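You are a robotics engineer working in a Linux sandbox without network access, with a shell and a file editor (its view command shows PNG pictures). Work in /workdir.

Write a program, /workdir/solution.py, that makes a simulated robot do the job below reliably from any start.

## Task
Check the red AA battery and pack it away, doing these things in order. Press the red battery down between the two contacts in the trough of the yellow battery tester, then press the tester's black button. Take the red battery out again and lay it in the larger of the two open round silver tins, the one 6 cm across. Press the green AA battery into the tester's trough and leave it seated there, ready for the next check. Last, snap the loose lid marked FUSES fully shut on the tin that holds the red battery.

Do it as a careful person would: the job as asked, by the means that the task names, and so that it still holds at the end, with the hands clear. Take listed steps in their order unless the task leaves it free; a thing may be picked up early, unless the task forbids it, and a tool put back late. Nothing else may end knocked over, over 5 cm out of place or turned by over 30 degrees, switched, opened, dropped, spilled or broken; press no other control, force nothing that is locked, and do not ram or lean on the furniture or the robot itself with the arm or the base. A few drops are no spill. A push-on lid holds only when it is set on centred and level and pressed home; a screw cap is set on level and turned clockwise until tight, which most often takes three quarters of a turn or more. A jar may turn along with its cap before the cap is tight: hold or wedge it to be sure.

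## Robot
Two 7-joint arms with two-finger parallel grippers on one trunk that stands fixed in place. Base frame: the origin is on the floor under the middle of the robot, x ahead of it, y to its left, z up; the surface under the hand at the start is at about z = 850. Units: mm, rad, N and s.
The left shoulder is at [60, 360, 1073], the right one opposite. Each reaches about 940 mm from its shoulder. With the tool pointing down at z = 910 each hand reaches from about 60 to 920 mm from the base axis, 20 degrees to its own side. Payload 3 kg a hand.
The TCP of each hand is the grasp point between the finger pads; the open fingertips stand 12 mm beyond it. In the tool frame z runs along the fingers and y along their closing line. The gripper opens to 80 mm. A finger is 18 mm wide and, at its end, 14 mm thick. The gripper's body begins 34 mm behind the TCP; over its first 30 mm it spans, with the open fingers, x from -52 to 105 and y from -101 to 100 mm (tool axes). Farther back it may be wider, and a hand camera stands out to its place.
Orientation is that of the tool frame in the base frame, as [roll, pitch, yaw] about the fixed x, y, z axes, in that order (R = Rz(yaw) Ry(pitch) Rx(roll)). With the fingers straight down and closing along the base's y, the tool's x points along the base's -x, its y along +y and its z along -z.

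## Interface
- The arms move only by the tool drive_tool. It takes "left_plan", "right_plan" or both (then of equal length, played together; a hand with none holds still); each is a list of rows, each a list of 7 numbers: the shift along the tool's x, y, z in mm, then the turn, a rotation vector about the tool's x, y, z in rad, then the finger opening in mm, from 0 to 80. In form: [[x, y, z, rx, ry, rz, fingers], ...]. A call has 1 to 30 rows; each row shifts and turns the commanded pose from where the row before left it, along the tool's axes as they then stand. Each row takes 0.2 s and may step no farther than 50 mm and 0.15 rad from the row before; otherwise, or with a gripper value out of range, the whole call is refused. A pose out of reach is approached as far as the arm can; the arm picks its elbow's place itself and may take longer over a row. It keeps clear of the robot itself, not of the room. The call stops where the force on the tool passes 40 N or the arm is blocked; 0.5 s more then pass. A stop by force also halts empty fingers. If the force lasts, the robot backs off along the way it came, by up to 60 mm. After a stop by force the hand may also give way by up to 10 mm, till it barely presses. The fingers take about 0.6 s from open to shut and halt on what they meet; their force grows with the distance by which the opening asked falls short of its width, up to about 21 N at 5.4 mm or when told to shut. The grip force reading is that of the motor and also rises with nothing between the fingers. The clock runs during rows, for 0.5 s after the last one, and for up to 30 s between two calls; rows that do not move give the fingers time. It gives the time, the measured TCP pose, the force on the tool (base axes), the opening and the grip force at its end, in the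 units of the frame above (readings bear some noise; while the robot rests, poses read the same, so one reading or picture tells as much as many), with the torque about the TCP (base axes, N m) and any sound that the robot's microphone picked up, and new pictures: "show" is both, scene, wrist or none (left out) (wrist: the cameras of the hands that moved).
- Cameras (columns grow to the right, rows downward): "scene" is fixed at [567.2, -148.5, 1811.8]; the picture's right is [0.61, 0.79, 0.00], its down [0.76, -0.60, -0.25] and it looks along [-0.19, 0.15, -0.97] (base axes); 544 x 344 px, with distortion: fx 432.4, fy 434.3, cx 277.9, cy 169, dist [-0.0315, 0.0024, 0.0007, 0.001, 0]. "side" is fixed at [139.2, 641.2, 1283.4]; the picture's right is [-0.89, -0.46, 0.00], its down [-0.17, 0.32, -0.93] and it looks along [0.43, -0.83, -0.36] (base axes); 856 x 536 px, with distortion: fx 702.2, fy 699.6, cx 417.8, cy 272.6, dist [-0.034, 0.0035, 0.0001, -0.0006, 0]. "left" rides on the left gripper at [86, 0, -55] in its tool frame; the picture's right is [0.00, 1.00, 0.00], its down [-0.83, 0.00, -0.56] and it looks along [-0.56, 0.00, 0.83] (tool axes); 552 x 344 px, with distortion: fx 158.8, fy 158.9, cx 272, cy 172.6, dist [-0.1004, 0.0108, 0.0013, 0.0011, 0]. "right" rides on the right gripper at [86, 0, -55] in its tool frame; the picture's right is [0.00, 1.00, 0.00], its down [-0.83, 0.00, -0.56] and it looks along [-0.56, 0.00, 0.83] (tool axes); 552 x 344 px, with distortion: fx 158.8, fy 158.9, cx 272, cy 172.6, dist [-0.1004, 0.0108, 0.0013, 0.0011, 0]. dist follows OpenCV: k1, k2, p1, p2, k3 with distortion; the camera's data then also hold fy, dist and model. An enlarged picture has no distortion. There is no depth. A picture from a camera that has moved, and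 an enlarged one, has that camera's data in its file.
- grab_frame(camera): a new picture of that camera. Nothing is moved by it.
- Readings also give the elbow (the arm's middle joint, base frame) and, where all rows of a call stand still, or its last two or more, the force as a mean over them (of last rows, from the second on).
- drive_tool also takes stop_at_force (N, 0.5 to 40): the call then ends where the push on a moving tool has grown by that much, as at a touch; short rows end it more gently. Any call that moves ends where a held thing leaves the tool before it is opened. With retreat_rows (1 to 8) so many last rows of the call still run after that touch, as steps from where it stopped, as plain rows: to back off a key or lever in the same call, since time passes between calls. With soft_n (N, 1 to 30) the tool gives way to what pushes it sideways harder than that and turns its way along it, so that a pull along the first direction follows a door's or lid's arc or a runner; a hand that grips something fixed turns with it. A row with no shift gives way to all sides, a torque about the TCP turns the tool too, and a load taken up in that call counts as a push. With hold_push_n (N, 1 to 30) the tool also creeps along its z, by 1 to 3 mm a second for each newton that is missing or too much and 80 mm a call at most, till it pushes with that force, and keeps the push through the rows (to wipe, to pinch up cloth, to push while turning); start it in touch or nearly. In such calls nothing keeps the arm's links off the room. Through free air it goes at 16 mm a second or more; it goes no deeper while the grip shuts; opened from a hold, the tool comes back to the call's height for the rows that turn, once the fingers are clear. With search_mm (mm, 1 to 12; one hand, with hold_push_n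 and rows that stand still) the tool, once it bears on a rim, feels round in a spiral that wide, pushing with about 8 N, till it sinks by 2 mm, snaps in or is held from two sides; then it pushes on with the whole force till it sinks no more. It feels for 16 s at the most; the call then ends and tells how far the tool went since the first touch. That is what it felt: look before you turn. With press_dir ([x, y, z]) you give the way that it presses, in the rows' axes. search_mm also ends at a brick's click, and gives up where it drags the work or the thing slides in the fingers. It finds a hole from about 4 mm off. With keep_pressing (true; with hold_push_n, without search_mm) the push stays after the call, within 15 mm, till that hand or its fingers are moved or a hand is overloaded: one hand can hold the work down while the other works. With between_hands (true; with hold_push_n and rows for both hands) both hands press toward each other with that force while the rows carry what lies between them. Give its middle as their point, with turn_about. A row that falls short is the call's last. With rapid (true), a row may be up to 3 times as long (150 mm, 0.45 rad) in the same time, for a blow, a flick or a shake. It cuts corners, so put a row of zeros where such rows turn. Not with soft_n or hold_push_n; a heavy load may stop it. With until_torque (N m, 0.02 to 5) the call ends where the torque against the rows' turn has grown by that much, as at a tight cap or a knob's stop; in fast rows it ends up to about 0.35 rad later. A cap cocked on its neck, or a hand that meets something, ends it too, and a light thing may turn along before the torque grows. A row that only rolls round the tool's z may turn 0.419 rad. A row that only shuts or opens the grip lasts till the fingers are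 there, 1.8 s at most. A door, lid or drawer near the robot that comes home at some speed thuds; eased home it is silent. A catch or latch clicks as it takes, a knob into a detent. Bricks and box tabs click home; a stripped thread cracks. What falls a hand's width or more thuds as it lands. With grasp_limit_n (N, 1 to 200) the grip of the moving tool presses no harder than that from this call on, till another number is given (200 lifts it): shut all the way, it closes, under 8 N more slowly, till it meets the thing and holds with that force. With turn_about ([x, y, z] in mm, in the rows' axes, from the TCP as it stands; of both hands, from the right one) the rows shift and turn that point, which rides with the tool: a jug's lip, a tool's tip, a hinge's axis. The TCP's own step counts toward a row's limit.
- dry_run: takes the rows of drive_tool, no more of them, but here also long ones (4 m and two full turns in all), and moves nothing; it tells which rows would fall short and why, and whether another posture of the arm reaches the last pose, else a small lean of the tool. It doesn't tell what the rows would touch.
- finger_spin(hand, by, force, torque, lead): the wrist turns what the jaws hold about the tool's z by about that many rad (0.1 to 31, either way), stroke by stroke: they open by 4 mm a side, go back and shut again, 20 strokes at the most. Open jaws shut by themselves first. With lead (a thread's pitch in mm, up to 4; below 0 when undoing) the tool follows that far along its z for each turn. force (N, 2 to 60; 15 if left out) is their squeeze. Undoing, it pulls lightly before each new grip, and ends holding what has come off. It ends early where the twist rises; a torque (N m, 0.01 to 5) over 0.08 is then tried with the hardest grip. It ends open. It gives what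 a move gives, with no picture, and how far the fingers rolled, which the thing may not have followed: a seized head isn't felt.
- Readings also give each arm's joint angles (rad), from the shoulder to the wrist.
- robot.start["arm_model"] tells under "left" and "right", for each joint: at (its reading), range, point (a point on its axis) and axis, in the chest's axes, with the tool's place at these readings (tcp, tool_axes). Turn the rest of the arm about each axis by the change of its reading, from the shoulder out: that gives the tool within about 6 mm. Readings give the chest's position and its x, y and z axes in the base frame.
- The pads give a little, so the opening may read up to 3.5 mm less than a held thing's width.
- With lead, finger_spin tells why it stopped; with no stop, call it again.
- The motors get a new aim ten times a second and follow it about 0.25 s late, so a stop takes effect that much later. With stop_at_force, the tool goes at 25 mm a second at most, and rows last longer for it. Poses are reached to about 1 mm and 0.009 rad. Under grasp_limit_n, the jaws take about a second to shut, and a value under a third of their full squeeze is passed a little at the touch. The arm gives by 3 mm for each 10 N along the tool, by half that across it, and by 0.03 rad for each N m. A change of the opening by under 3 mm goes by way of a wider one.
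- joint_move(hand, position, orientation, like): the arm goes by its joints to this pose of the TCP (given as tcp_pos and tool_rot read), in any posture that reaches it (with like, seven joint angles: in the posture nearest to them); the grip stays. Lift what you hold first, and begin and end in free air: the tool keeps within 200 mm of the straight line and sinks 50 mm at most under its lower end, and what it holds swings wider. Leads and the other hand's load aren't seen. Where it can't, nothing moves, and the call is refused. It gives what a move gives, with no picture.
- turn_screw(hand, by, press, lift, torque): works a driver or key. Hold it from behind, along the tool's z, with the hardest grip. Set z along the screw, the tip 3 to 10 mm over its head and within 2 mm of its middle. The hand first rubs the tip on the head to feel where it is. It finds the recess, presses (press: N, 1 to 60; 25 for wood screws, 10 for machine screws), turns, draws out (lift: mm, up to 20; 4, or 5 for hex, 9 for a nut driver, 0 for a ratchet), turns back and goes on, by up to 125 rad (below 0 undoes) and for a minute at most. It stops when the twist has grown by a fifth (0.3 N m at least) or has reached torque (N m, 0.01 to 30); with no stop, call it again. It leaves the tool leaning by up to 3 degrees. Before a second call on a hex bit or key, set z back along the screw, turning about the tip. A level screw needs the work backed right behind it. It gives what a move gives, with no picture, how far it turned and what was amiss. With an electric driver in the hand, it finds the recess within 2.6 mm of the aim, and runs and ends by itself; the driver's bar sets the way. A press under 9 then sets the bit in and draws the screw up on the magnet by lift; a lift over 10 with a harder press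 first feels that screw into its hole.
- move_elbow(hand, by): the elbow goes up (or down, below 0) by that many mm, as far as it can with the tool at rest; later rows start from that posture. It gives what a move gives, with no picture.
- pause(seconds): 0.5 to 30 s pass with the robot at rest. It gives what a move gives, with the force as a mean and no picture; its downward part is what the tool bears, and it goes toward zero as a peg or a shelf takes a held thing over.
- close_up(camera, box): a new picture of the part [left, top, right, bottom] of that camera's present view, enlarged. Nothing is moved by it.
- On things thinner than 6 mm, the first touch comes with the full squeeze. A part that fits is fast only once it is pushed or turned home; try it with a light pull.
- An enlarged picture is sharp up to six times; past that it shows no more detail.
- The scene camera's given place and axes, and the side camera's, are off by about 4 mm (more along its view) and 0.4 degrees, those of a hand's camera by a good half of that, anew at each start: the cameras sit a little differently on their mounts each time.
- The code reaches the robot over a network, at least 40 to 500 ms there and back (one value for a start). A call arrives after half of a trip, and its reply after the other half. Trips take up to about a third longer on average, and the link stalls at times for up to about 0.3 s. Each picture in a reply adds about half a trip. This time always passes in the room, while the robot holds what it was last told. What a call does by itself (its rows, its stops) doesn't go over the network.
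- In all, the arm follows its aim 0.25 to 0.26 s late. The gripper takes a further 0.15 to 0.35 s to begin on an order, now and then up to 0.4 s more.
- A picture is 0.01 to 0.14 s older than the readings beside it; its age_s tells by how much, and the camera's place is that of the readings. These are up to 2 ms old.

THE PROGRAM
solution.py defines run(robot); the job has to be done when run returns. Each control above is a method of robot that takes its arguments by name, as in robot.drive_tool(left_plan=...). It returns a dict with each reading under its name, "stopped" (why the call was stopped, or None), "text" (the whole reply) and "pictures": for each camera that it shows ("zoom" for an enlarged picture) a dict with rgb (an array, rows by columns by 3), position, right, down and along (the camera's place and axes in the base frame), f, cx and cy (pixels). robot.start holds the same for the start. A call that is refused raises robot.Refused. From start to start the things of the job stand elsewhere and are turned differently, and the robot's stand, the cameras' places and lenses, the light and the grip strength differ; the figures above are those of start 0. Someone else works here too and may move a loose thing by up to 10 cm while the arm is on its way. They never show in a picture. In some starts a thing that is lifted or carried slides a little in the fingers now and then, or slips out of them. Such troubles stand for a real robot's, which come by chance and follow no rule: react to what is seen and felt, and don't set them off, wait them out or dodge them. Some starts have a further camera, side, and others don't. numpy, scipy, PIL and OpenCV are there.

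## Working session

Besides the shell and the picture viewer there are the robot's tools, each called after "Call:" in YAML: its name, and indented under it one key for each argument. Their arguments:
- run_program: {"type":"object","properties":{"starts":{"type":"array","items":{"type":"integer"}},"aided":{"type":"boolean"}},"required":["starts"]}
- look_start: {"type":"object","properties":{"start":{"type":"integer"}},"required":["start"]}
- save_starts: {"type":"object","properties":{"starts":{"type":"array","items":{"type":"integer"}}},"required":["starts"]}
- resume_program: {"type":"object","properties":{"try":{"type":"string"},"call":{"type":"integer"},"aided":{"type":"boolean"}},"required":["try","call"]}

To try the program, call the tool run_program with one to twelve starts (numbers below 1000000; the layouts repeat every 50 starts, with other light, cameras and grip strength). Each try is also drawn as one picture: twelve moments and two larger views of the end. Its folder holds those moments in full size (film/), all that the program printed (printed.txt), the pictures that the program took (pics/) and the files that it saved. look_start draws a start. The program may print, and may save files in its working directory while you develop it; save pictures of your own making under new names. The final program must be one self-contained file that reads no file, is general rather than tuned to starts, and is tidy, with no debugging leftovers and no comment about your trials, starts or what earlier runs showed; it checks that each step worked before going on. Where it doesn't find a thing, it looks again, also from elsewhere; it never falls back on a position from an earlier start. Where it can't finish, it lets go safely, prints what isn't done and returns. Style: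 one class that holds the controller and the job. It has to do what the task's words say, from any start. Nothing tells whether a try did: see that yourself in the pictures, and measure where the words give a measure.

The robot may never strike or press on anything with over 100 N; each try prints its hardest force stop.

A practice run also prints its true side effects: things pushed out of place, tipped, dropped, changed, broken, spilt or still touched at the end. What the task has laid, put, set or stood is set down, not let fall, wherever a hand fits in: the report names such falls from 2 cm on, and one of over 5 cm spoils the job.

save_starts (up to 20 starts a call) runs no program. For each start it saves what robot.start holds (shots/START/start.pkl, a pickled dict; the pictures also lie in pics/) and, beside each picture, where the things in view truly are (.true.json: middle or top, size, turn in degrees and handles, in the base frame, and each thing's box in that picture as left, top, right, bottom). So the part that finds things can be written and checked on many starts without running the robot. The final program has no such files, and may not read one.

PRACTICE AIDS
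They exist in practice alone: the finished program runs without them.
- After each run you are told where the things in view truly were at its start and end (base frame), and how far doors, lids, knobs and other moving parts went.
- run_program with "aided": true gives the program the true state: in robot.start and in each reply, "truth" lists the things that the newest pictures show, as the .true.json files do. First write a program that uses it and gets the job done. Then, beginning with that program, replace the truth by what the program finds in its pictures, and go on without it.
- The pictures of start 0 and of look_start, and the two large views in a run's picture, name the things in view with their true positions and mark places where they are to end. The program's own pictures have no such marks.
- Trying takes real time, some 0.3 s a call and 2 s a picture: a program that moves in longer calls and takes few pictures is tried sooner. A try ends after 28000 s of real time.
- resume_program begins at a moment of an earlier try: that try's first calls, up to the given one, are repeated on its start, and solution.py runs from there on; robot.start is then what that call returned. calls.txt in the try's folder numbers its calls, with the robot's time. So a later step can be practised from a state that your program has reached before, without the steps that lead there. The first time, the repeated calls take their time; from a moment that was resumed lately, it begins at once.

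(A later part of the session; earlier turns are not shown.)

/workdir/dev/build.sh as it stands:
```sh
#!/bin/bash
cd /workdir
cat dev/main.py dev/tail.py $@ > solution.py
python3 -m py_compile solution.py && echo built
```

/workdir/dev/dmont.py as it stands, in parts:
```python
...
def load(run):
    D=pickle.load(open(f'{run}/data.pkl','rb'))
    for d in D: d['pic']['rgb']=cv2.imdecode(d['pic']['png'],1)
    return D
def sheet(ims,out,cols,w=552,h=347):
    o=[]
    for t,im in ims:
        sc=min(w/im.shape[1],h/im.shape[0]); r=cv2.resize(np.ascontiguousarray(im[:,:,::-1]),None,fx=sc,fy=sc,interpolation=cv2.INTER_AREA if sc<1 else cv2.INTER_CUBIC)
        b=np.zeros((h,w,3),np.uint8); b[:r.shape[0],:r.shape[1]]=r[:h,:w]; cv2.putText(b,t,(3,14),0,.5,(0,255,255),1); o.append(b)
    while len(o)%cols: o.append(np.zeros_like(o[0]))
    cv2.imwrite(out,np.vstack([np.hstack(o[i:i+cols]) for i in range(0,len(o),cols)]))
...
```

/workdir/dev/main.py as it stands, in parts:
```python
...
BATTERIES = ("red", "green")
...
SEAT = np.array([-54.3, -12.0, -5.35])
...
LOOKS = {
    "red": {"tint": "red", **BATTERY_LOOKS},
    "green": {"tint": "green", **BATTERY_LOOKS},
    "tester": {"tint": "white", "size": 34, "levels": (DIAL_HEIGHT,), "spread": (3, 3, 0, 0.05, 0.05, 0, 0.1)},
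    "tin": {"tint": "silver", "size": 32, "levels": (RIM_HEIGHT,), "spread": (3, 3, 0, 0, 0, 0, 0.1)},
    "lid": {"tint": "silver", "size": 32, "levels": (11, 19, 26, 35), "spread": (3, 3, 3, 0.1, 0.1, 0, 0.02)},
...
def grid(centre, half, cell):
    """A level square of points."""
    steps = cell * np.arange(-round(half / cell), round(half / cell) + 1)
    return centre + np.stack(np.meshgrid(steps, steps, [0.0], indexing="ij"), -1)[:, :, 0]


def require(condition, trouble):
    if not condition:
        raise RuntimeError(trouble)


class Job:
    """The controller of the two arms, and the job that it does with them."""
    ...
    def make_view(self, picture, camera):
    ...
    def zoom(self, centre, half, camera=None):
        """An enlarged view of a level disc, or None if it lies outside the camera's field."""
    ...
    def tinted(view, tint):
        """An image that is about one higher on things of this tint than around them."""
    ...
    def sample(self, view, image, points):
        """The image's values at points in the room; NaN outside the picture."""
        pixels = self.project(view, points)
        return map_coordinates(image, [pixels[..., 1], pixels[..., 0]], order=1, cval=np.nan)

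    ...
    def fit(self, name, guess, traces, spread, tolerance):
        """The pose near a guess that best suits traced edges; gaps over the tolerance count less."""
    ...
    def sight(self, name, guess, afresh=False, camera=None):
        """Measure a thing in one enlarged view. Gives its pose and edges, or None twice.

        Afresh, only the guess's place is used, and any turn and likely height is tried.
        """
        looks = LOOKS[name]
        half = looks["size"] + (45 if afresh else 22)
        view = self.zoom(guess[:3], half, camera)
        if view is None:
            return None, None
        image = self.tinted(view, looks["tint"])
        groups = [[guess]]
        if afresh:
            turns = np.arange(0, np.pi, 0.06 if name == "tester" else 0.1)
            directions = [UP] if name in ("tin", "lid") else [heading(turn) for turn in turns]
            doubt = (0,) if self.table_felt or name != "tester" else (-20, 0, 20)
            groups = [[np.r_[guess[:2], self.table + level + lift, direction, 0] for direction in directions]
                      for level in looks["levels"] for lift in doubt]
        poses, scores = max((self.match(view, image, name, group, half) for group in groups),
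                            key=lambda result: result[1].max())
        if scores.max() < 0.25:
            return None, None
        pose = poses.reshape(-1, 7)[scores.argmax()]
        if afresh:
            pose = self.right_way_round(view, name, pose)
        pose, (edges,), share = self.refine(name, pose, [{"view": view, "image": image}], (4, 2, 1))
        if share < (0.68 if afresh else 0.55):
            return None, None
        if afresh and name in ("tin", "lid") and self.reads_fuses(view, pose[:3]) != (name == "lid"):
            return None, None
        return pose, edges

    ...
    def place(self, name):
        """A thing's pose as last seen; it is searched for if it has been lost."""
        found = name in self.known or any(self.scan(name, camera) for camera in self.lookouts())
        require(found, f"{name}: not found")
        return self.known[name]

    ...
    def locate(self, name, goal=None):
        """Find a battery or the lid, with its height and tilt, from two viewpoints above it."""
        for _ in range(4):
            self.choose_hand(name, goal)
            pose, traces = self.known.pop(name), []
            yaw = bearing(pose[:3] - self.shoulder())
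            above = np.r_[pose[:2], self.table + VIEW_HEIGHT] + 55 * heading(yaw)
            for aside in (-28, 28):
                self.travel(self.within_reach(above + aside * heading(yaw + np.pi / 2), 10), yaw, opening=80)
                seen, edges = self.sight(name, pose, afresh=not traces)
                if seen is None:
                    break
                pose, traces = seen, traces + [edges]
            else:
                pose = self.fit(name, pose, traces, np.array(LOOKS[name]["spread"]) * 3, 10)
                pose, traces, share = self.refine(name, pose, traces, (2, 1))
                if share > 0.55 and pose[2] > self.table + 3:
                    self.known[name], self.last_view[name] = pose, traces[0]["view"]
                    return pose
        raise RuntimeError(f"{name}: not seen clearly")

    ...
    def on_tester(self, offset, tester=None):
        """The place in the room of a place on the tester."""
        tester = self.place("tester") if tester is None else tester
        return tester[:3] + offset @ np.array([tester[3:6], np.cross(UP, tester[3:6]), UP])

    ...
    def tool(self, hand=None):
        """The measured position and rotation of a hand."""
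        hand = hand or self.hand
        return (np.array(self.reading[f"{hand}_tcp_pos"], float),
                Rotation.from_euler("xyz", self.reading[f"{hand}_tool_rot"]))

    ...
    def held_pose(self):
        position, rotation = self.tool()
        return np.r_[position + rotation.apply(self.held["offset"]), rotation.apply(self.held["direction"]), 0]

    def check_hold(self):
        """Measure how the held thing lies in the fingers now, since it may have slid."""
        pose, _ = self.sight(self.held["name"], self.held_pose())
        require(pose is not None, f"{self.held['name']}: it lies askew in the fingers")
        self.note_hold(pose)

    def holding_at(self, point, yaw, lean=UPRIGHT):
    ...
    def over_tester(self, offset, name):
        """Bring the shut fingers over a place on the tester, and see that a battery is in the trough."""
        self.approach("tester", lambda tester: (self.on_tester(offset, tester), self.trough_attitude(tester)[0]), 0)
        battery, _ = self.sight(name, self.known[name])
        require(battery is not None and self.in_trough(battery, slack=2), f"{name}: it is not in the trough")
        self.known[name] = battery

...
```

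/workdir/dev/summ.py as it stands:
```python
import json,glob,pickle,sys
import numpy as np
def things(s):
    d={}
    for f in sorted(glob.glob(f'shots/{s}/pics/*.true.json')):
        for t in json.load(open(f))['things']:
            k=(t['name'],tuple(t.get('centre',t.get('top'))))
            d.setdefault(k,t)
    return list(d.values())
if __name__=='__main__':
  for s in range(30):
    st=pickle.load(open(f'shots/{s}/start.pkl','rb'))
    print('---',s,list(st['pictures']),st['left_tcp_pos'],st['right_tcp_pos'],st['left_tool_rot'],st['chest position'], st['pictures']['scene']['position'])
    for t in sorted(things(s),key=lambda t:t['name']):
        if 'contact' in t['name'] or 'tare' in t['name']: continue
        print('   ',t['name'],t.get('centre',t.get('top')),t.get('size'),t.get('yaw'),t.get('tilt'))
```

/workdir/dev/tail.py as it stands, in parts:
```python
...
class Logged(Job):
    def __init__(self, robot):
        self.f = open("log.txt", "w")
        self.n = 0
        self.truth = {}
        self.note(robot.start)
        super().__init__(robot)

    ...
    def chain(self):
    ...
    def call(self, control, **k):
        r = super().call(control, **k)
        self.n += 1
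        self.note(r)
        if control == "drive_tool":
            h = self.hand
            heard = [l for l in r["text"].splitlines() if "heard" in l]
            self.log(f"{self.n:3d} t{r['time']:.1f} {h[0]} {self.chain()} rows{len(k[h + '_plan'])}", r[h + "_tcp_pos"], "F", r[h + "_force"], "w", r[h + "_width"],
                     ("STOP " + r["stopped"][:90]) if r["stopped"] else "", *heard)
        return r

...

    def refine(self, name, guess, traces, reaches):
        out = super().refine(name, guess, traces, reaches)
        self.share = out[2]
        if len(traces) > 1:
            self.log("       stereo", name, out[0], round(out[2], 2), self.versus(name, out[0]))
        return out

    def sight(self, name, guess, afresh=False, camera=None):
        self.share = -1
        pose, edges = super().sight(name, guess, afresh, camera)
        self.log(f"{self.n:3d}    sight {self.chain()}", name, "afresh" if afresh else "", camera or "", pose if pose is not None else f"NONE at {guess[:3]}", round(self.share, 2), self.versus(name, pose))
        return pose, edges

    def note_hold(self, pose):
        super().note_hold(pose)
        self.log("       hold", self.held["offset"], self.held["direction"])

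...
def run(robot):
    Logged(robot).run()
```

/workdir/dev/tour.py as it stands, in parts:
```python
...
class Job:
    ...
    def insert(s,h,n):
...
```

```bash
cd /workdir; cat > dev/pics.py <<'EOF'
import sys,glob,os,json
import numpy as np, cv2
def table(run):
    calls=[int(l.split()[0]) for l in open(f'runs/{run}/calls.txt') if 'close_up' in l or 'grab_frame' in l]
    files=[f for f in sorted(glob.glob(f'runs/{run}/pics/*.png'),key=lambda f:int(os.path.basename(f).split('_')[0])) if not os.path.basename(f).startswith('000')]
    return dict(zip(calls,files))
def picture(run,n):
    f=table(run)[n]; d=json.load(open(f[:-4]+'.json')); d['rgb']=cv2.imread(f)[...,::-1].copy(); return d
if __name__=='__main__':
    sys.path.insert(0,'dev'); from dmont import sheet
    run=sys.argv[1]; ns=[int(a) for a in sys.argv[2:]]
    sheet([(str(n),picture(run,n)['rgb']) for n in ns],'dev/m1.png',min(4,len(ns)),400,400)
EOF
cat dev/dmont.py; python3 dev/pics.py 016_start1 37 78 97 119 139 172 192 200
```

```text
import sys,pickle,cv2,numpy as np
def load(run):
    D=pickle.load(open(f'{run}/data.pkl','rb'))
    for d in D: d['pic']['rgb']=cv2.imdecode(d['pic']['png'],1)
    return D
def sheet(ims,out,cols,w=552,h=347):
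    o=[]
    for t,im in ims:
        sc=min(w/im.shape[1],h/im.shape[0]); r=cv2.resize(np.ascontiguousarray(im[:,:,::-1]),None,fx=sc,fy=sc,interpolation=cv2.INTER_AREA if sc<1 else cv2.INTER_CUBIC)
        b=np.zeros((h,w,3),np.uint8); b[:r.shape[0],:r.shape[1]]=r[:h,:w]; cv2.putText(b,t,(3,14),0,.5,(0,255,255),1); o.append(b)
    while len(o)%cols: o.append(np.zeros_like(o[0]))
    cv2.imwrite(out,np.vstack([np.hstack(o[i:i+cols]) for i in range(0,len(o),cols)]))
if __name__=='__main__':
    D=load(sys.argv[1]); a,b=int(sys.argv[2]),int(sys.argv[3])
    sheet([(f"{i} {d['tag']}",d['pic']['rgb']) for i,d in list(enumerate(D))[a:b]],'dev/m1.png',4,480,302)
```

View /workdir/dev/m1.png

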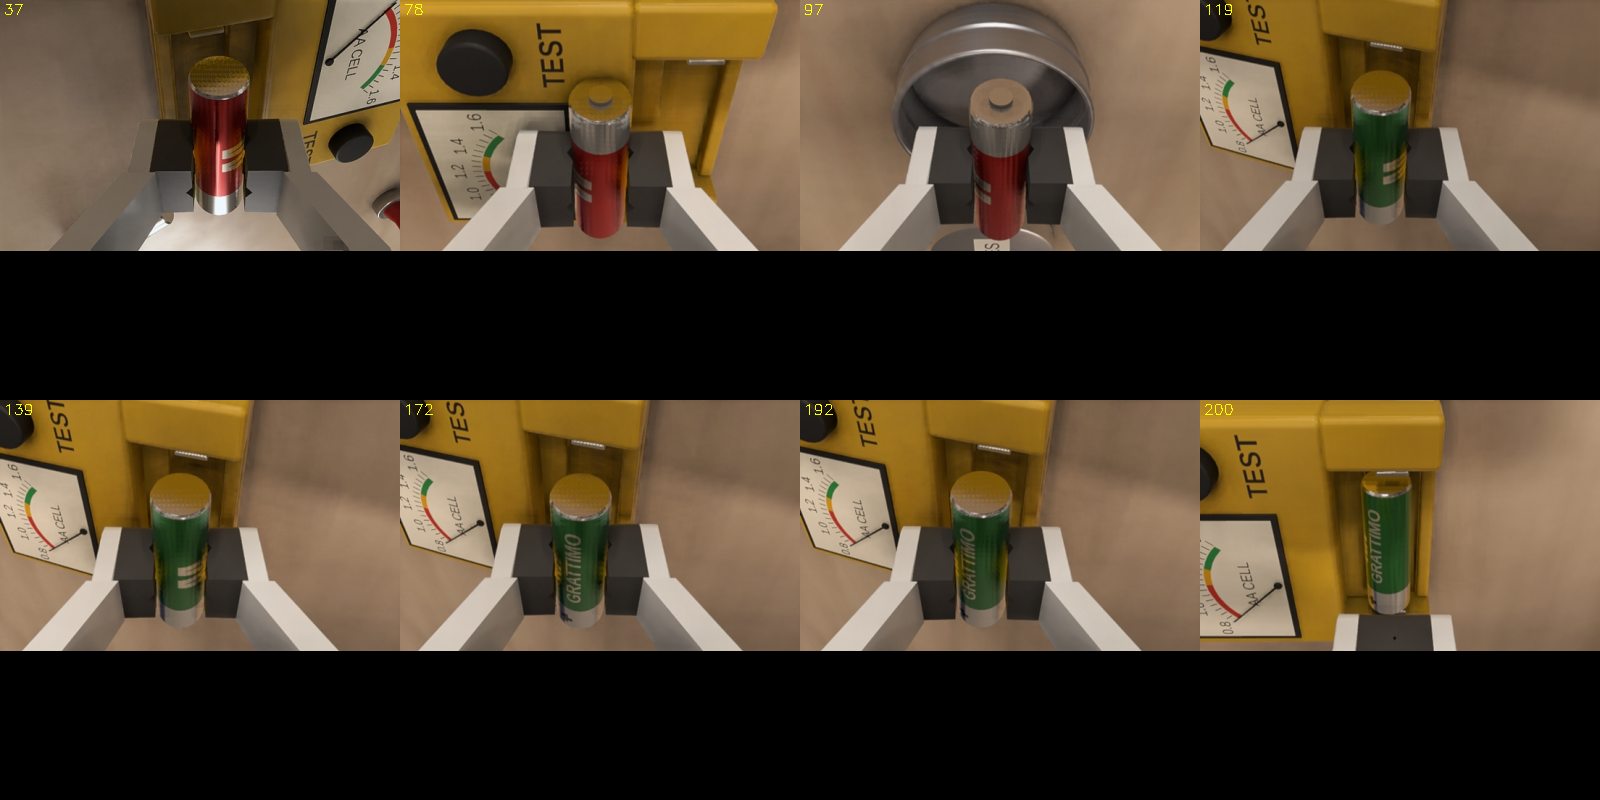

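```bash
cd /workdir; python3 - <<'EOF'
s=open('dev/main.py').read()
def rep(a,b):
    global s
    assert s.count(a)==1,(a,s.count(a))
    s=s.replace(a,b)
rep('''    def refine(self, name, guess, traces, reaches):
        """Trace and fit in turn. Gives the pose, the edges, and the least share of them that agree."""
        spread = np.array(LOOKS[name]["spread"], float)
        if not self.table_felt:
            spread[2] = 10
        pose = guess
''','''    def refine(self, name, pose, traces, spread, reaches):
        """Trace and fit in turn. Gives the pose, the edges, and the least share of them that agree."""
''')
rep('''        Afresh, only the guess's place is used, and any turn and likely height is tried.
        """
        looks = LOOKS[name]
''','''        Afresh, only the guess's place is used, and any turn and likely height is tried.
        Otherwise a battery is taken to be at the guess's height, which one view hardly tells.
        """
        looks = LOOKS[name]
        spread = np.array(looks["spread"], float)
        if not self.table_felt:
            spread[2] = 10
        elif name in BATTERIES and not afresh:
            spread[2] = 0
        elif name in ("tester", "tin"):
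            guess = np.r_[guess[:2], self.table + looks["levels"][0], guess[3:]]
''')
rep('''self.refine(name, pose, [{"view": view, "image": image}], (4, 2, 1))''','''self.refine(name, pose, [{"view": view, "image": image}], spread, (4, 2, 1))''')
rep('''                pose = self.fit(name, pose, traces, np.array(LOOKS[name]["spread"]) * 3, 10)
                pose, traces, share = self.refine(name, pose, traces, (2, 1))
''','''                spread = np.array(LOOKS[name]["spread"])
                pose = self.fit(name, pose, traces, 3 * spread, 10)
                pose, traces, share = self.refine(name, pose, traces, spread, (2, 1))
''')
rep('''        pose, _ = self.sight(self.held["name"], self.held_pose())
        require(pose is not None, f"{self.held['name']}: it lies askew in the fingers")
        self.note_hold(pose)
''','''        name, before = self.held["name"], self.held_pose()
        pose, edges = self.sight(name, before)
        require(pose is not None, f"{name}: it lies askew in the fingers")
        if name in BATTERIES:
            # A battery slides toward the fingertips, so follow the line of sight back to below its place.
            eye, ahead = edges["view"]["eye"], self.tool()[1].apply([1, 0, 0])
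            pose[:3] = eye + (pose[:3] - eye) * ((before[:3] - eye) @ ahead) / ((pose[:3] - eye) @ ahead)
        self.note_hold(pose)
''')
rep('''        battery, _ = self.sight(name, self.known[name])
''','''        battery, _ = self.sight(name, np.r_[self.on_tester(SEAT), self.known[name][3:]])
''')
open('dev/main.py','w').write(s)

s=open('dev/tail.py').read()
rep('''    def refine(self, name, guess, traces, reaches):
        out = super().refine(name, guess, traces, reaches)''','''    def refine(self, name, guess, traces, spread, reaches):
        out = super().refine(name, guess, traces, spread, reaches)''')
rep('''        pose, edges = super().sight(name, guess, afresh, camera)
''','''        pose, edges = super().sight(name, guess, afresh, camera)
        self.data.append(dict(n=self.n, name=name, guess=np.array(guess), afresh=afresh, pose=pose, chain=self.chain(), share=self.share, table=self.table, felt=self.table_felt,
                              view=self.zoomed and {k: v for k, v in self.zoomed.items() if k != "rgb"}, truth=dict(self.truth), bats=list(self.bats), held=self.held and dict(self.held), tool=self.tool(camera)))
''')
rep('''    def note_hold(self, pose):''','''    def zoom(self, *a, **k):
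        self.zoomed = super().zoom(*a, **k)
        return self.zoomed

    def note_hold(self, pose):''')
rep('''        self.n = 0
''','''        self.n = 0
        self.data = []
''')
rep('''    Logged(robot).run()
''','''    job = Logged(robot)
    try:
        job.run()
    finally:
        import pickle
        pickle.dump(job.data, open("data.pkl", "wb"))
''')
rep('''("STOP " + r["stopped"][:90]) if r["stopped"] else ""''','''"" if not r["stopped"] else "TOUCH " + r["stopped"].split()[3] if "as was asked" in r["stopped"] else "STOP " + r["stopped"][:120]''')
open('dev/tail.py','w').write(s)
EOF
dev/build.sh
```

```text
built
```

Call:
run_program:
  starts: [1,0,6,15,27,4]
  aided: true

```text
start 1: the program ran to its end; ended at 203 s after 149 calls; force stops 0; side effects: none; picture: runs/017_start1/film.png
truly, at the start (base frame, mm): aa battery middle [621.0, 229.0, 857.0], turned 133.0 degrees; cell tester trough top [611.0, 70.0, 862.0], turned -90.0 degrees; cell tester test button middle [665.0, 39.0, 876.0], slid to -0.0 (shut 0.0, open 5.0); fuse tin middle [587.0, -325.0, 862.0], turned 63.0 degrees; aa battery middle [574.0, -14.0, 857.0], turned -151.0 degrees; cell tester spring contact middle [611.0, 100.0, 869.0], slid to -0.0 (shut 0.0, open 1.0); cell tester middle [644.0, 70.0, 862.0], turned -90.0 degrees; aa battery middle [737.0, 350.0, 857.0], turned -82.0 degrees; fuse tin lid middle [590.0, -210.0, 856.0], turned -90.0 degrees; kitchen scale tare button middle [764.0, -5.0, 869.0], slid to -0.0 (shut 0.0, open 2.0); kitchen scale middle [850.0, 50.0, 859.0], turned -90.0 degrees; steel parts dish middle [925.0, 235.0, 871.0], turned -90.0 degrees; screw tin lid middle [880.0, 375.0, 867.0], turned -90.0 degrees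; pick-up magnet middle [740.0, -80.0, 872.0], turned -90.0 degrees; screw tin middle [880.0, 375.0, 861.0], turned -90.0 degrees
truly, at the end (base frame, mm): aa battery middle [593.0, -325.0, 861.0], turned 89.0 degrees; cell tester trough top [613.0, 70.0, 862.0], turned -90.0 degrees; cell tester test button middle [667.0, 38.0, 876.0], slid to -0.0 (shut 0.0, open 5.0); fuse tin middle [594.0, -325.0, 862.0], turned 62.0 degrees; aa battery middle [611.0, 70.0, 869.0], turned -90.0 degrees; fuse tin lid middle [594.0, -326.0, 871.0], turned -102.0 degrees; aa battery middle [737.0, 350.0, 857.0], turned -82.0 degrees; cell tester spring contact middle [613.0, 99.0, 869.0], slid to -0.0 (shut 0.0, open 1.0)
truly, parts that move: cell tester test button slides from 0 (shut) to 5 (open) mm: -0 at the start, -0 to 5 on the way, -0 at the end; cell tester spring contact slides from 0 (shut) to 1 (open) mm: -0 at the start, -0 to 0.2 on the way, -0 at the end; kitchen scale tare button slides from 0 (shut) to 2 (open) mm: -0 at the start, -0 to -0 on the way, -0 at the end; cell tester plunger contact slides from 0 (shut) to 7 (open) mm: 0 at the start, 0 to 5.2 on the way, 0 at the end; blue binder clip jaw turns from 0 (shut) to 38 (open) degrees: -0 at the start, -0 to -0 on the way, -0 at the end
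Done: seat the red battery in the tester and press the button
Done: lay the red battery in the large tin
Done: seat the green battery in the tester
Done: snap the lid shut on the tin
Done: confirm that the green battery is still seated

start 0: the program ran to its end; ended at 232 s after 147 calls; force stops 0; side effects: none; picture: runs/017_start0/film.png
truly, at the start (base frame, mm): aa battery middle [571.0, 222.0, 857.0], turned -86.0 degrees; cell tester trough top [611.0, 120.0, 862.0], turned -90.0 degrees; cell tester test button middle [665.0, 89.0, 876.0], slid to -0.0 (shut 0.0, open 5.0); fuse tin middle [524.0, -252.0, 862.0], turned 6.0 degrees; aa battery middle [511.0, 54.0, 857.0], turned 115.0 degrees; cell tester spring contact middle [611.0, 150.0, 869.0], slid to -0.0 (shut 0.0, open 1.0); cell tester middle [644.0, 120.0, 862.0], turned -90.0 degrees; cell tester plunger contact middle [611.0, 88.0, 869.0], slid to 0.0 (shut 0.0, open 7.0); fuse tin lid middle [590.0, -160.0, 856.0], turned -90.0 degrees; kitchen scale tare button middle [764.0, 45.0, 869.0], slid to -0.0 (shut 0.0, open 2.0); pick-up magnet middle [740.0, -30.0, 872.0], turned -90.0 degrees; kitchen scale middle [850.0, 100.0, 859.0], turned -90.0 degrees; aa battery middle [737.0, 400.0, 857.0], turned -82.0 degrees; silver disc tin middle [837.0, -378.0, 871.0], turned -90.0 degrees; steel parts dish middle [925.0, 285.0, 871.0], turned -90.0 degrees; glass bowl middle [799.0, -584.0, 890.0], turned -90.0 degrees
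truly, at the end (base frame, mm): aa battery middle [523.0, -260.0, 861.0], turned -90.0 degrees; cell tester trough top [612.0, 120.0, 862.0], turned -90.0 degrees; cell tester test button middle [665.0, 89.0, 876.0], slid to -0.0 (shut 0.0, open 5.0); fuse tin middle [521.0, -260.0, 862.0], turned 7.0 degrees; aa battery middle [612.0, 121.0, 869.0], turned 90.0 degrees; fuse tin lid middle [521.0, -260.0, 871.0], turned -156.0 degrees; cell tester spring contact middle [612.0, 150.0, 869.0], slid to -0.0 (shut 0.0, open 1.0); aa battery middle [737.0, 400.0, 857.0], turned -82.0 degrees; cell tester middle [645.0, 120.0, 862.0], turned -90.0 degrees; cell tester plunger contact middle [612.0, 88.0, 869.0], slid to 0.0 (shut 0.0, open 7.0)
truly, parts that move: cell tester test button slides from 0 (shut) to 5 (open) mm: -0 at the start, -0 to 5 on the way, -0 at the end; cell tester spring contact slides from 0 (shut) to 1 (open) mm: -0 at the start, -0 to 0.2 on the way, -0 at the end; cell tester plunger contact slides from 0 (shut) to 7 (open) mm: 0 at the start, 0 to 5.2 on the way, 0 at the end; kitchen scale tare button slides from 0 (shut) to 2 (open) mm: -0 at the start, -0 to -0 on the way, -0 at the end
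Done: seat the red battery in the tester and press the button
Done: lay the red battery in the large tin
Done: seat the green battery in the tester
Done: snap the lid shut on the tin
Done: confirm that the green battery is still seated

start 6: the program ran to its end; ended at 194 s after 149 calls; force stops 0; side effects: none; picture: runs/017_start6/film.png
truly, at the start (base frame, mm): aa battery middle [600.0, 109.0, 857.0], turned 87.0 degrees; cell tester trough top [611.0, 20.0, 862.0], turned -90.0 degrees; cell tester test button middle [665.0, -11.0, 876.0], slid to -0.0 (shut 0.0, open 5.0); fuse tin middle [566.0, -168.0, 862.0], turned 90.0 degrees; aa battery middle [562.0, -79.0, 857.0], turned -74.0 degrees; cell tester spring contact middle [611.0, 50.0, 869.0], slid to -0.0 (shut 0.0, open 1.0); cell tester middle [644.0, 20.0, 862.0], turned -90.0 degrees; fuse tin lid middle [590.0, -260.0, 856.0], turned -90.0 degrees; aa battery middle [737.0, 300.0, 857.0], turned -82.0 degrees; kitchen scale tare button middle [764.0, -55.0, 869.0], slid to -0.0 (shut 0.0, open 2.0); kitchen scale middle [850.0, 0.0, 859.0], turned -90.0 degrees; screw tin lid middle [880.0, 325.0, 867.0], turned -90.0 degrees; pick-up magnet middle [740.0, -130.0, 872.0], turned -90.0 degrees; screw tin middle [880.0, 325.0, 861.0], turned -90.0 degrees; steel parts dish middle [925.0, 185.0, 871.0], turned -90.0 degrees
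truly, at the end (base frame, mm): aa battery middle [569.0, -160.0, 861.0], turned 90.0 degrees; cell tester trough top [612.0, 20.0, 862.0], turned -90.0 degrees; cell tester test button middle [666.0, -11.0, 876.0], slid to -0.0 (shut 0.0, open 5.0); fuse tin middle [570.0, -161.0, 862.0], turned 89.0 degrees; aa battery middle [614.0, 18.0, 869.0], turned -90.0 degrees; fuse tin lid middle [570.0, -161.0, 870.0], turned -45.0 degrees; aa battery middle [737.0, 300.0, 857.0], turned -82.0 degrees; paint brush middle [580.0, 700.0, 788.0], turned -86.0 degrees
truly, parts that move: cell tester test button slides from 0 (shut) to 5 (open) mm: -0 at the start, -0 to 5 on the way, -0 at the end; cell tester spring contact slides from 0 (shut) to 1 (open) mm: -0 at the start, -0 to 0.2 on the way, -0 at the end; kitchen scale tare button slides from 0 (shut) to 2 (open) mm: -0 at the start, -0 to -0 on the way, -0 at the end; cell tester plunger contact slides from 0 (shut) to 7 (open) mm: 0 at the start, 0 to 5.2 on the way, 0 at the end
Done: seat the red battery in the tester and press the button
Done: lay the red battery in the large tin
Done: seat the green battery in the tester
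Done: snap the lid shut on the tin
Done: confirm that the green battery is still seated

start 15: the program ran to its end; ended at 199 s after 146 calls; force stops 0; side effects: none; picture: runs/017_start15/film.png
truly, at the start (base frame, mm): aa battery middle [649.0, 172.0, 857.0], turned -179.0 degrees; cell tester trough top [661.0, 70.0, 862.0], turned -90.0 degrees; cell tester test button middle [715.0, 39.0, 876.0], slid to -0.0 (shut 0.0, open 5.0); fuse tin middle [654.0, -316.0, 862.0], turned -65.0 degrees; aa battery middle [575.0, 5.0, 857.0], turned 87.0 degrees; cell tester plunger contact middle [661.0, 38.0, 869.0], slid to 0.0 (shut 0.0, open 7.0); cell tester middle [694.0, 70.0, 862.0], turned -90.0 degrees; fuse tin lid middle [640.0, -210.0, 856.0], turned -90.0 degrees; kitchen scale tare button middle [814.0, -5.0, 869.0], slid to -0.0 (shut 0.0, open 2.0); aa battery middle [787.0, 350.0, 857.0], turned -82.0 degrees; pick-up magnet middle [790.0, -80.0, 872.0], turned -90.0 degrees; kitchen scale middle [900.0, 50.0, 859.0], turned -90.0 degrees
truly, at the end (base frame, mm): aa battery middle [662.0, -315.0, 861.0], turned 89.0 degrees; cell tester trough top [663.0, 70.0, 862.0], turned -90.0 degrees; cell tester test button middle [716.0, 38.0, 876.0], slid to -0.0 (shut 0.0, open 5.0); fuse tin middle [663.0, -315.0, 862.0], turned -66.0 degrees; aa battery middle [661.0, 70.0, 869.0], turned 90.0 degrees; fuse tin lid middle [664.0, -315.0, 871.0], turned -100.0 degrees; aa battery middle [787.0, 350.0, 857.0], turned -82.0 degrees; cell tester spring contact middle [663.0, 99.0, 869.0], slid to -0.0 (shut 0.0, open 1.0)
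truly, parts that move: cell tester test button slides from 0 (shut) to 5 (open) mm: -0 at the start, -0 to 5 on the way, -0 at the end; cell tester plunger contact slides from 0 (shut) to 7 (open) mm: 0 at the start, 0 to 5.2 on the way, 0 at the end; kitchen scale tare button slides from 0 (shut) to 2 (open) mm: -0 at the start, -0 to -0 on the way, -0 at the end; cell tester spring contact slides from 0 (shut) to 1 (open) mm: -0 at the start, -0 to 0.2 on the way, -0 at the end; blue binder clip jaw turns from 0 (shut) to 38 (open) degrees: -0 at the start, -0 to -0 on the way, -0 at the end; bend of the ribbon cable turns from -80 (shut) to 80 (open) degrees: 0 at the start, 0 to 0 on the way, 0 at the end
Done: seat the red battery in the tester and press the button
Done: lay the red battery in the large tin
Done: seat the green battery in the tester
Done: snap the lid shut on the tin
Done: confirm that the green battery is still seated

start 27: the program ran to its end; ended at 231 s after 165 calls; force stops 0; side effects: none; picture: runs/017_start27/film.png
truly, at the start (base frame, mm): aa battery middle [544.0, 270.0, 857.0], turned -156.0 degrees; cell tester trough top [561.0, 20.0, 862.0], turned -90.0 degrees; cell tester test button middle [615.0, -11.0, 876.0], slid to -0.0 (shut 0.0, open 5.0); fuse tin middle [575.0, -84.0, 862.0], turned 39.0 degrees; aa battery middle [480.0, -60.0, 857.0], turned -90.0 degrees; cell tester spring contact middle [561.0, 50.0, 869.0], slid to -0.0 (shut 0.0, open 1.0); cell tester middle [594.0, 20.0, 862.0], turned -90.0 degrees; fuse tin lid middle [540.0, -260.0, 856.0], turned -90.0 degrees; aa battery middle [687.0, 300.0, 857.0], turned -82.0 degrees; pick-up magnet middle [690.0, -130.0, 872.0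], turned -90.0 degrees; kitchen scale tare button middle [714.0, -55.0, 869.0], slid to -0.0 (shut 0.0, open 2.0); screw tin lid middle [830.0, 325.0, 867.0], turned -90.0 degrees; kitchen scale middle [800.0, 0.0, 859.0], turned -90.0 degrees; screw tin middle [830.0, 325.0, 861.0], turned -90.0 degrees; steel parts dish middle [875.0, 185.0, 871.0], turned -90.0 degrees; silver disc tin middle [787.0, -478.0, 871.0], turned -90.0 degrees
truly, at the end (base frame, mm): aa battery middle [576.0, -89.0, 861.0], turned 89.0 degrees; cell tester trough top [563.0, 19.0, 862.0], turned -90.0 degrees; cell tester test button middle [617.0, -12.0, 876.0], slid to -0.0 (shut 0.0, open 5.0); fuse tin middle [579.0, -89.0, 862.0], turned 38.0 degrees; aa battery middle [563.0, 19.0, 869.0], turned -90.0 degrees; aa battery middle [687.0, 300.0, 857.0], turned -82.0 degrees; fuse tin lid middle [579.0, -89.0, 870.0], turned -154.0 degrees; silver disc tin middle [787.0, -478.0, 871.0], turned -90.0 degrees; paint brush middle [530.0, 700.0, 788.0], turned -86.0 degrees; pick-up magnet middle [690.0, -130.0, 872.0], turned -90.0 degrees; cell tester spring contact middle [563.0, 49.0, 869.0], slid to -0.0 (shut 0.0, open 1.0)
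truly, parts that move: cell tester test button slides from 0 (shut) to 5 (open) mm: -0 at the start, -0 to 5 on the way, -0 at the end; cell tester spring contact slides from 0 (shut) to 1 (open) mm: -0 at the start, -0 to 0.2 on the way, -0 at the end; kitchen scale tare button slides from 0 (shut) to 2 (open) mm: -0 at the start, -0 to -0 on the way, -0 at the end; cell tester plunger contact slides from 0 (shut) to 7 (open) mm: 0 at the start, 0 to 5.2 on the way, 0 at the end; blue binder clip jaw turns from 0 (shut) to 38 (open) degrees: -0 at the start, -0 to -0 on the way, -0 at the end; blue binder clip lever turns from 0 (shut) to 160 (open) degrees: -0 at the start, -0 to -0 on the way, -0 at the end
Setback: red: the fingers missed it
Done: seat the red battery in the tester and press the button
Done: lay the red battery in the large tin
Done: seat the green battery in the tester
Done: snap the lid shut on the tin
Done: confirm that the green battery is still seated

start 4: the program ran to its end; ended at 193 s after 141 calls; force stops 0; side effects: none; picture: runs/017_start4/film.png
truly, at the start (base frame, mm): aa battery middle [573.0, 173.0, 857.0], turned 6.0 degrees; cell tester trough top [561.0, 70.0, 862.0], turned -90.0 degrees; cell tester test button middle [615.0, 39.0, 876.0], slid to -0.0 (shut 0.0, open 5.0); fuse tin middle [607.0, -39.0, 862.0], turned -39.0 degrees; aa battery middle [514.0, -14.0, 857.0], turned -178.0 degrees; fuse tin lid middle [540.0, -210.0, 856.0], turned -90.0 degrees; cell tester middle [594.0, 70.0, 862.0], turned -90.0 degrees; cell tester plunger contact middle [561.0, 38.0, 869.0], slid to 0.0 (shut 0.0, open 7.0); aa battery middle [687.0, 350.0, 857.0], turned -82.0 degrees; pick-up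 magnet middle [690.0, -80.0, 872.0], turned -90.0 degrees; kitchen scale tare button middle [714.0, -5.0, 869.0], slid to -0.0 (shut 0.0, open 2.0); screw tin lid middle [830.0, 375.0, 867.0], turned -90.0 degrees; kitchen scale middle [800.0, 50.0, 859.0], turned -90.0 degrees; screw tin middle [830.0, 375.0, 861.0], turned -90.0 degrees
truly, at the end (base frame, mm): aa battery middle [613.0, -43.0, 861.0], turned -90.0 degrees; cell tester trough top [563.0, 69.0, 862.0], turned -90.0 degrees; cell tester test button middle [617.0, 38.0, 876.0], slid to -0.0 (shut 0.0, open 5.0); fuse tin middle [615.0, -43.0, 862.0], turned -39.0 degrees; aa battery middle [563.0, 70.0, 869.0], turned 90.0 degrees; aa battery middle [687.0, 350.0, 857.0], turned -82.0 degrees; cell tester spring contact middle [563.0, 99.0, 869.0], slid to -0.0 (shut 0.0, open 1.0); silver disc tin middle [787.0, -428.0, 871.0], turned -90.0 degrees; cell tester middle [596.0, 69.0, 862.0], turned -90.0 degrees; glass bowl middle [749.0, -634.0, 890.0], turned -90.0 degrees; cell tester plunger contact middle [563.0, 37.0, 869.0], slid to 0.0 (shut 0.0, open 7.0)
truly, parts that move: cell tester test button slides from 0 (shut) to 5 (open) mm: -0 at the start, -0 to 5 on the way, -0 at the end; cell tester plunger contact slides from 0 (shut) to 7 (open) mm: 0 at the start, 0 to 5.2 on the way, 0 at the end; kitchen scale tare button slides from 0 (shut) to 2 (open) mm: -0 at the start, -0 to -0 on the way, -0 at the end; cell tester spring contact slides from 0 (shut) to 1 (open) mm: -0 at the start, -0 to 0.2 on the way, -0 at the end; blue binder clip jaw turns from 0 (shut) to 38 (open) degrees: -0 at the start, -0 to -0 on the way, -0 at the end; blue binder clip lever turns from 0 (shut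) to 160 (open) degrees: -0 at the start, -0 to -0 on the way, -0 at the end; blue binder clip lever turns from 0 (shut) to 160 (open) degrees: -0 at the start, -0 to -0 on the way, -0 at the end
Done: seat the red battery in the tester and press the button
Done: lay the red battery in the large tin
Done: seat the green battery in the tester
Done: snap the lid shut on the tin
Done: confirm that the green battery is still seated
```

```bash
cd /workdir; grep -h "CAL" runs/017_*/log.txt | cut -c1-170; grep -h "NONE" runs/017_*/log.txt | grep -v scan | cut -c1-170;  grep -B22 -A22 '!!!!' runs/017_start27/log.txt | cut -c1-190
```

```text
       CAL left [ 2.2  -1.17  2.83 -1.46 -1.22  0.3 ] table 850.2 [664.26 131.89 874.8    1.    -0.     0.     0.  ] dT [-0.77  0.01 12.8 ]
       CAL right [ 0.95 -0.89 -0.32  4.44  0.53  0.95] table 850.2 [665.29 132.13 874.8    1.    -0.01   0.     0.  ] dT [-0.79  0.49 12.8 ]
       CAL left [-0.63  1.52  2.93  0.01 -3.08 -3.7 ] table 850.1 [665.01  81.01 874.7    1.    -0.     0.     0.  ] dT [-1.01 -0.9  12.7 ]
       CAL right [ 0.01 -1.39  1.14  1.98  0.07  0.82] table 850.1 [665.51  80.63 874.7    1.    -0.01   0.     0.  ] dT [-0.56 -0.03 12.7 ]
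       CAL left [-0.01 -0.33 -1.2   1.74  1.34  1.16] table 850.4 [714.9   82.26 875.     1.     0.     0.     0.  ] dT [-0.08  0.17 13.  ]
       CAL right [-0.03 -0.68  0.46 -0.31 -0.07 -0.15] table 850.4 [716.11  81.75 875.     1.    -0.     0.     0.  ] dT [ 0.1   0.81 13.  ]
       CAL left [-0.8  -2.53 -1.19 -3.75 -1.87 -0.6 ] table 850.3 [614.72  32.21 874.9    1.    -0.     0.     0.  ] dT [-1.29  0.24 12.9 ]
       CAL right [ 0.02  2.06  1.33 -3.22 -0.09  0.31] table 850.3 [616.83  31.75 874.9    1.    -0.     0.     0.  ] dT [-0.17  0.78 12.9 ]
       CAL left [ 0.64  3.66 -2.36  1.5   0.31  0.08] table 850.3 [615.67  82.22 874.9    1.     0.     0.     0.  ] dT [ 0.67  0.19 12.9 ]
       CAL left [ 0.36 -0.6  -1.38 -0.55  1.81  2.76] table 850.2 [665.13  32.46 874.8    1.     0.     0.     0.  ] dT [ 0.15  0.36 12.8 ]
       CAL right [-0.72 -0.95 -2.    0.26 -3.14 -2.43] table 850.2 [666.6   32.28 874.8    1.    -0.01   0.     0.  ] dT [ 0.49  0.78 12.8 ]
 38    sight test_red>seat>locate red afresh  NONE at [543.54 269.93 857.89] 0.37 
 15 t9.7 r survey>use>park>travel>move>drive rows6 [429.9, -398.9, 1090.3] F [-0.6, 0.7, 0.2] w 80.1 
 16 t14.7 l test_red>seat>locate>choose_hand>calibrate>travel>move>drive rows22 [585.6, 51.8, 929.0] F [0.1, 0.2, 0.1] w 79.7 
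 17    sight test_red>seat>locate>choose_hand>calibrate tester afresh  [611.68  31.03 875.46   1.     0.     0.     0.1 ] 1.0 dT [-3.32 -0.99 13.46]
 18 t18.4 l test_red>seat>locate>choose_hand>calibrate>travel>move>drive rows10 [577.5, 51.4, 945.0] F [-1.2, 0.2, -0.3] w 79.7 
 19    sight test_red>seat>locate>choose_hand>calibrate tester   [614.76  28.99 875.83   1.    -0.     0.    -0.01] 1.0 dT [-0.24 -3.01 13.83]
 20 t20.9 l test_red>seat>locate>choose_hand>calibrate>travel>move>drive rows8 [580.5, 50.2, 1045.6] F [-0.2, 0.9, 0.2] w 79.7 
 21    sight test_red>seat>locate>choose_hand>calibrate tester   [617.58  29.46 875.22   1.    -0.     0.     0.02] 1.0 dT [ 2.58 -2.52 13.22]
 22 t23.5 l test_red>seat>locate>choose_hand>calibrate>travel>move>drive rows8 [583.2, 49.4, 955.2] F [0.4, 0.0, -0.2] w 79.7 
 23    sight test_red>seat>locate>choose_hand>calibrate tester   [618.81  32.89 874.73   1.    -0.     0.     0.15] 1.0 dT [ 3.8   0.94 12.73]
 24 t25.3 l test_red>seat>locate>choose_hand>calibrate>feel_table>travel>move>drive rows4 [587.5, 1.0, 906.6] F [-0.2, 0.0, -0.9] w 0.0 
 25 t28.2 l test_red>seat>locate>choose_hand>calibrate>feel_table>touch>drive rows14 [588.8, 1.9, 886.3] F [0.8, 0.4, -0.2] w 0.0 TOUCH 11
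 26 t29.5 l test_red>seat>locate>choose_hand>calibrate>feel_table>shift>move>drive rows3 [587.7, 1.8, 906.2] F [1.0, -0.3, -0.8] w 0.0 
       CAL left [-0.8  -2.53 -1.19 -3.75 -1.87 -0.6 ] table 850.3 [614.72  32.21 874.9    1.    -0.     0.     0.  ] dT [-1.29  0.24 12.9 ]
 27 t32.0 l test_red>seat>locate>travel>move>drive rows8 [594.9, 233.7, 951.0] F [0.1, 0.7, -0.6] w 79.7 
 28    sight test_red>seat>locate red afresh  [543.12 270.1  858.18  -0.91  -0.4    0.02   0.01] 0.95 dT [-0.88  0.1   1.18] dyaw -0.2 tilt 0
 29 t33.9 l test_red>seat>locate>travel>move>drive rows3 [605.7, 288.0, 950.8] F [0.1, 0.1, 0.2] w 79.7 
 30    sight test_red>seat>locate red   [543.49 270.26 858.18  -0.91  -0.4    0.     0.15] 0.95 dT [-0.51  0.26  1.18] dyaw -0.2 tilt 0
       stereo red [543.37 270.18 857.89  -0.91  -0.4    0.01   0.1 ] 0.95 dT [-0.63  0.18  0.89] dyaw -0.2 tilt 0
 31 t36.4 l test_red>seat>take_battery>travel>move>drive rows7 [542.7, 270.5, 910.1] F [-0.2, -0.4, 0.2] w 24.9 
 32    sight test_red>seat>take_battery>refresh red   [543.54 269.93 857.89  -0.92  -0.4   -0.     0.12] 0.95 dT [-0.46 -0.07  0.89] dyaw -0.3 tilt 0
 33 t41.1 l test_red>seat>take_battery>touch>drive rows19 [542.3, 269.7, 864.8] F [0.4, 0.5, 1.5] w 24.9 
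 34 t42.2 l test_red>seat>take_battery>grasp>fingers>drive rows1 [542.3, 269.6, 864.8] F [1.1, 1.2, -0.3] w 0.1 
!!!! RuntimeError('red: the fingers missed it')
 35 t43.9 l let_go>drive rows5 [542.3, 270.1, 924.9] F [0.2, -1.2, -0.6] w 20.0 
 36 t44.8 l let_go>drive rows1 [542.4, 269.9, 925.3] F [-0.7, 1.0, -0.6] w 20.0 
 37 t46.7 l test_red>seat>locate>travel>move>drive rows6 [592.5, 233.2, 950.9] F [-0.4, -0.4, 0.4] w 79.8 
 38    sight test_red>seat>locate red afresh  NONE at [543.54 269.93 857.89] 0.37 
 40    sight test_red>seat>locate>choose_hand>place>scan red afresh left NONE at [ 729.5 -211.5  865.3] 0.35 
 41    sight test_red>seat>locate>choose_hand>place>scan red afresh left NONE at [ 680.  -112.5  865.3] 0.33 
 42    sight test_red>seat>locate>choose_hand>place>scan red afresh left [526.67 191.71 858.59  -0.46   0.89   0.02  -0.01] 0.92 dT [-0.33  0.71  1.59] dyaw 0.4 tilt 130
 43 t51.6 l test_red>seat>locate>travel>move>drive rows3 [569.6, 146.9, 950.6] F [0.0, 0.8, -0.3] w 79.8 
 44    sight test_red>seat>locate red afresh  [526.52 191.02 858.32  -0.46   0.89  -0.03  -0.1 ] 0.93 dT [-0.48  0.02  1.32] dyaw 0.2 tilt 130
 45 t53.5 l test_red>seat>locate>travel>move>drive rows3 [587.2, 199.7, 950.0] F [0.3, -0.2, -0.4] w 79.8 
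 46    sight test_red>seat>locate red   [526.61 191.58 858.32  -0.46   0.89   0.01   0.05] 0.93 dT [-0.39  0.58  1.32] dyaw 0.3 tilt 130
       stereo red [526.77 191.22 857.43  -0.46   0.89  -0.02   0.05] 0.93 dT [-0.23  0.22  0.43] dyaw 0.3 tilt 130
 47 t56.1 l test_red>seat>take_battery>travel>move>drive rows8 [526.9, 190.7, 909.9] F [0.1, 0.2, -0.9] w 25.0 
 48    sight test_red>seat>take_battery>refresh red   [527.04 191.22 857.43  -0.46   0.89  -0.01   0.17] 0.93 dT [0.04 0.22 0.43] dyaw 0.3 tilt 130
 49 t60.9 l test_red>seat>take_battery>touch>drive rows19 [527.1, 191.0, 864.6] F [0.1, 0.6, 0.5] w 25.0 
 50 t62.0 l test_red>seat>take_battery>grasp>fingers>drive rows1 [527.1, 191.0, 864.7] F [0.0, -0.8, -0.5] w 13.3 
       hold [ 0.33 -0.    7.27] [1.   0.01 0.02]
 51 t65.2 l test_red>seat>approach>travel>move>drive rows13 [559.0, 19.6, 910.7] F [-0.9, 0.2, 0.2] w 13.3 
 52    sight test_red>seat>approach>refresh tester   [615.99  31.76 874.9    1.    -0.     0.     0.07] 1.0 dT [-0.01 -0.24 12.9 ]
 53 t66.7 l test_red>seat>lower_battery>move>drive rows2 [560.5, 19.2, 892.3] F [-0.1, -0.6, 0.1] w 13.3 
       err [ 0.86 -0.23 -1.22] 0.006
 54    sight test_red>seat>lower_battery>check_hold red   [562.83  19.35 885.33  -0.01   1.    -0.01   0.42] 0.85 dT [-0.17 -0.65  0.33] dyaw 0.7 tilt 146
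```

View /workdir/runs/017_start4/film.png

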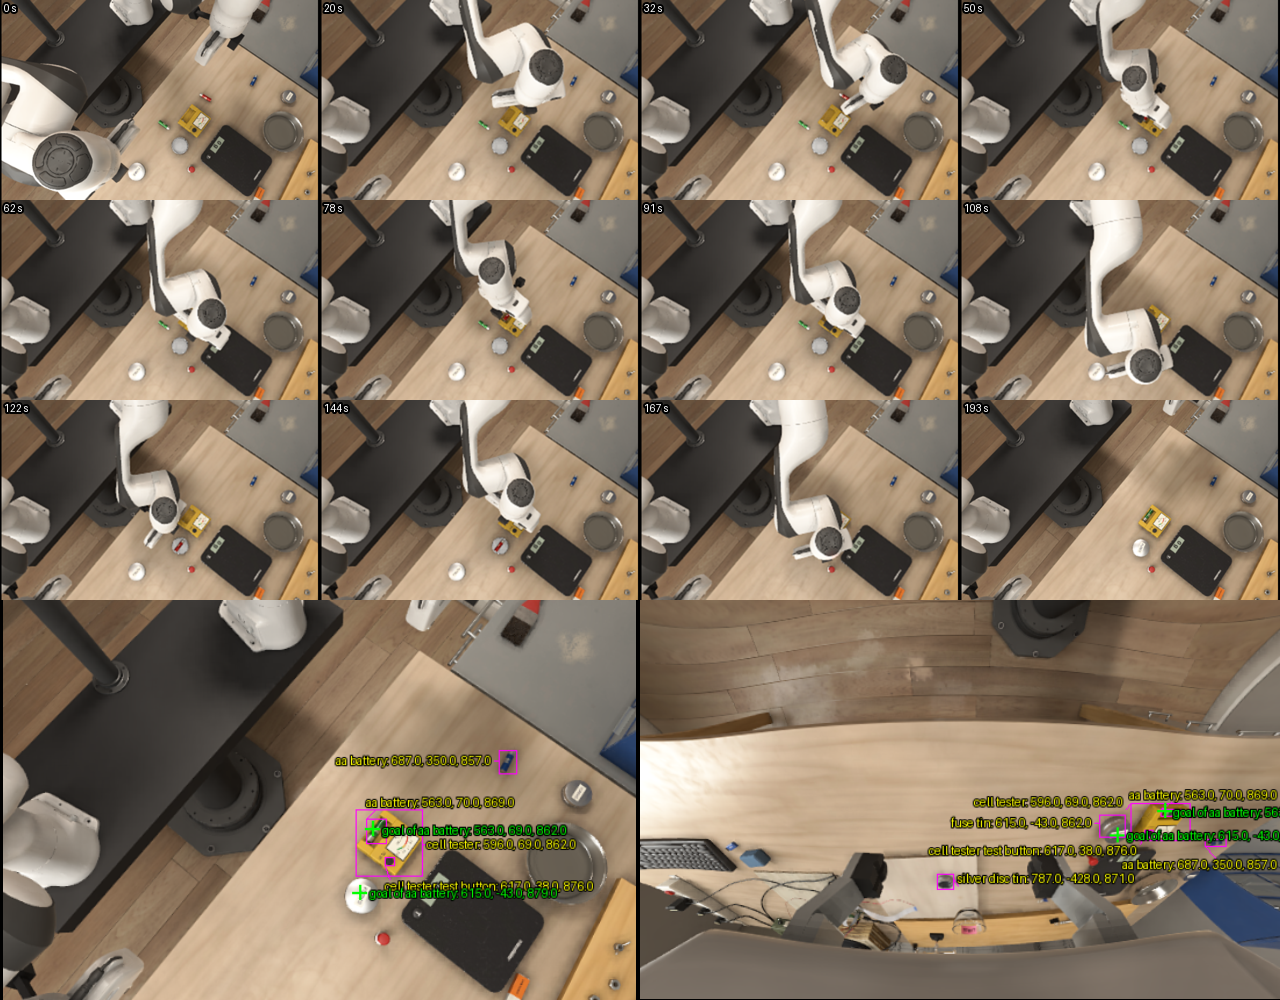

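```bash
cd /workdir; cat dev/t_scan.py
```

```text
import sys,pickle,time; sys.path.insert(0,'dev')
from main import *
from summ import things
np.set_printoptions(precision=2,suppress=True,linewidth=200)
class Rb:
    def __init__(s,st): s.start=st
    def grab_frame(s,camera): return {'text':'','pictures':{camera:s.start['pictures'][camera]}}
t0=time.time(); out={}
for s in range(30):
    st=pickle.load(open(f'shots/{s}/start.pkl','rb')); j=Job(Rb(st)); T=things(s)
    B=sorted([t['centre'] for t in T if t['name']=='aa battery' and t['tilt']!=13],key=lambda c:c[1])
    tr={'green':B[0],'red':B[1],**{k:[t['centre'] for t in T if t['name']==n][0] for k,n in(('tester','cell tester'),('tin','fuse tin'),('lid','fuse tin lid'))}}
    for n in tr:
        for cam in SIDE:
            L=[]; j.sight=lambda name,spot,**k:(L.append(spot[:3]),(None,None))[1]
            j.scan(n,cam); d=[apart(np.array(tr[n]),p) for p in L]
            out.setdefault((n,cam),[]).append(f'{np.argmin(d)}' if d and min(d)<25 else '-')
for k,v in out.items(): print(k,''.join(v))
print((time.time()-t0)/300)
```

```bash
cd /workdir; python3 dev/t_scan.py; cat > dev/t_y.py <<'EOF'
import sys,pickle; sys.path.insert(0,'dev')
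from main import *
from summ import things
from dmont import sheet
class Rb:
    def __init__(s,st): s.start=st
ims=[]
for s,cam in [tuple(a.split(':')) for a in sys.argv[1:]]:
    st=pickle.load(open(f'shots/{s}/start.pkl','rb')); j=Job(Rb(st)); v=j.make_view(st['pictures'][cam],cam)
    T=np.array([t['centre'] for t in things(s) if t['name']=='cell tester'][0],float)
    g=grid(T+[0,0,12],150,1.5); im=np.dstack([np.nan_to_num(j.sample(v,v['rgb'][...,k],g)) for k in range(3)]).astype(np.uint8)
    y=np.nan_to_num(j.sample(v,j.tinted(v,'yellow'),g))
    ims+=[(f'{s}{cam}',im),('%.2f'%np.percentile(y[80:120,75:125],70),np.dstack([np.clip(y*255,0,255).astype(np.uint8)]*3))]
sheet(ims,'dev/m1.png',6,200,200)
EOF
```

```text
('green', 'left') 000000000000000000000000000000
('green', 'right') 000000000000000000000000000000
('red', 'left') 112112211111112111121111112221
('red', 'right') 10011011--1021101200-1211-10-0
('tester', 'left') 0-0-000000000000--00000000-0-0
('tester', 'right') 00000-000-00-00000000000000000
('tin', 'left') 2-2223222213222222232211222232
('tin', 'right') 021220212211211112220111101222
('lid', 'left') 001111111112111111111112111101
('lid', 'right') 101002111010100000011100010100
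0.17334378957748414
```

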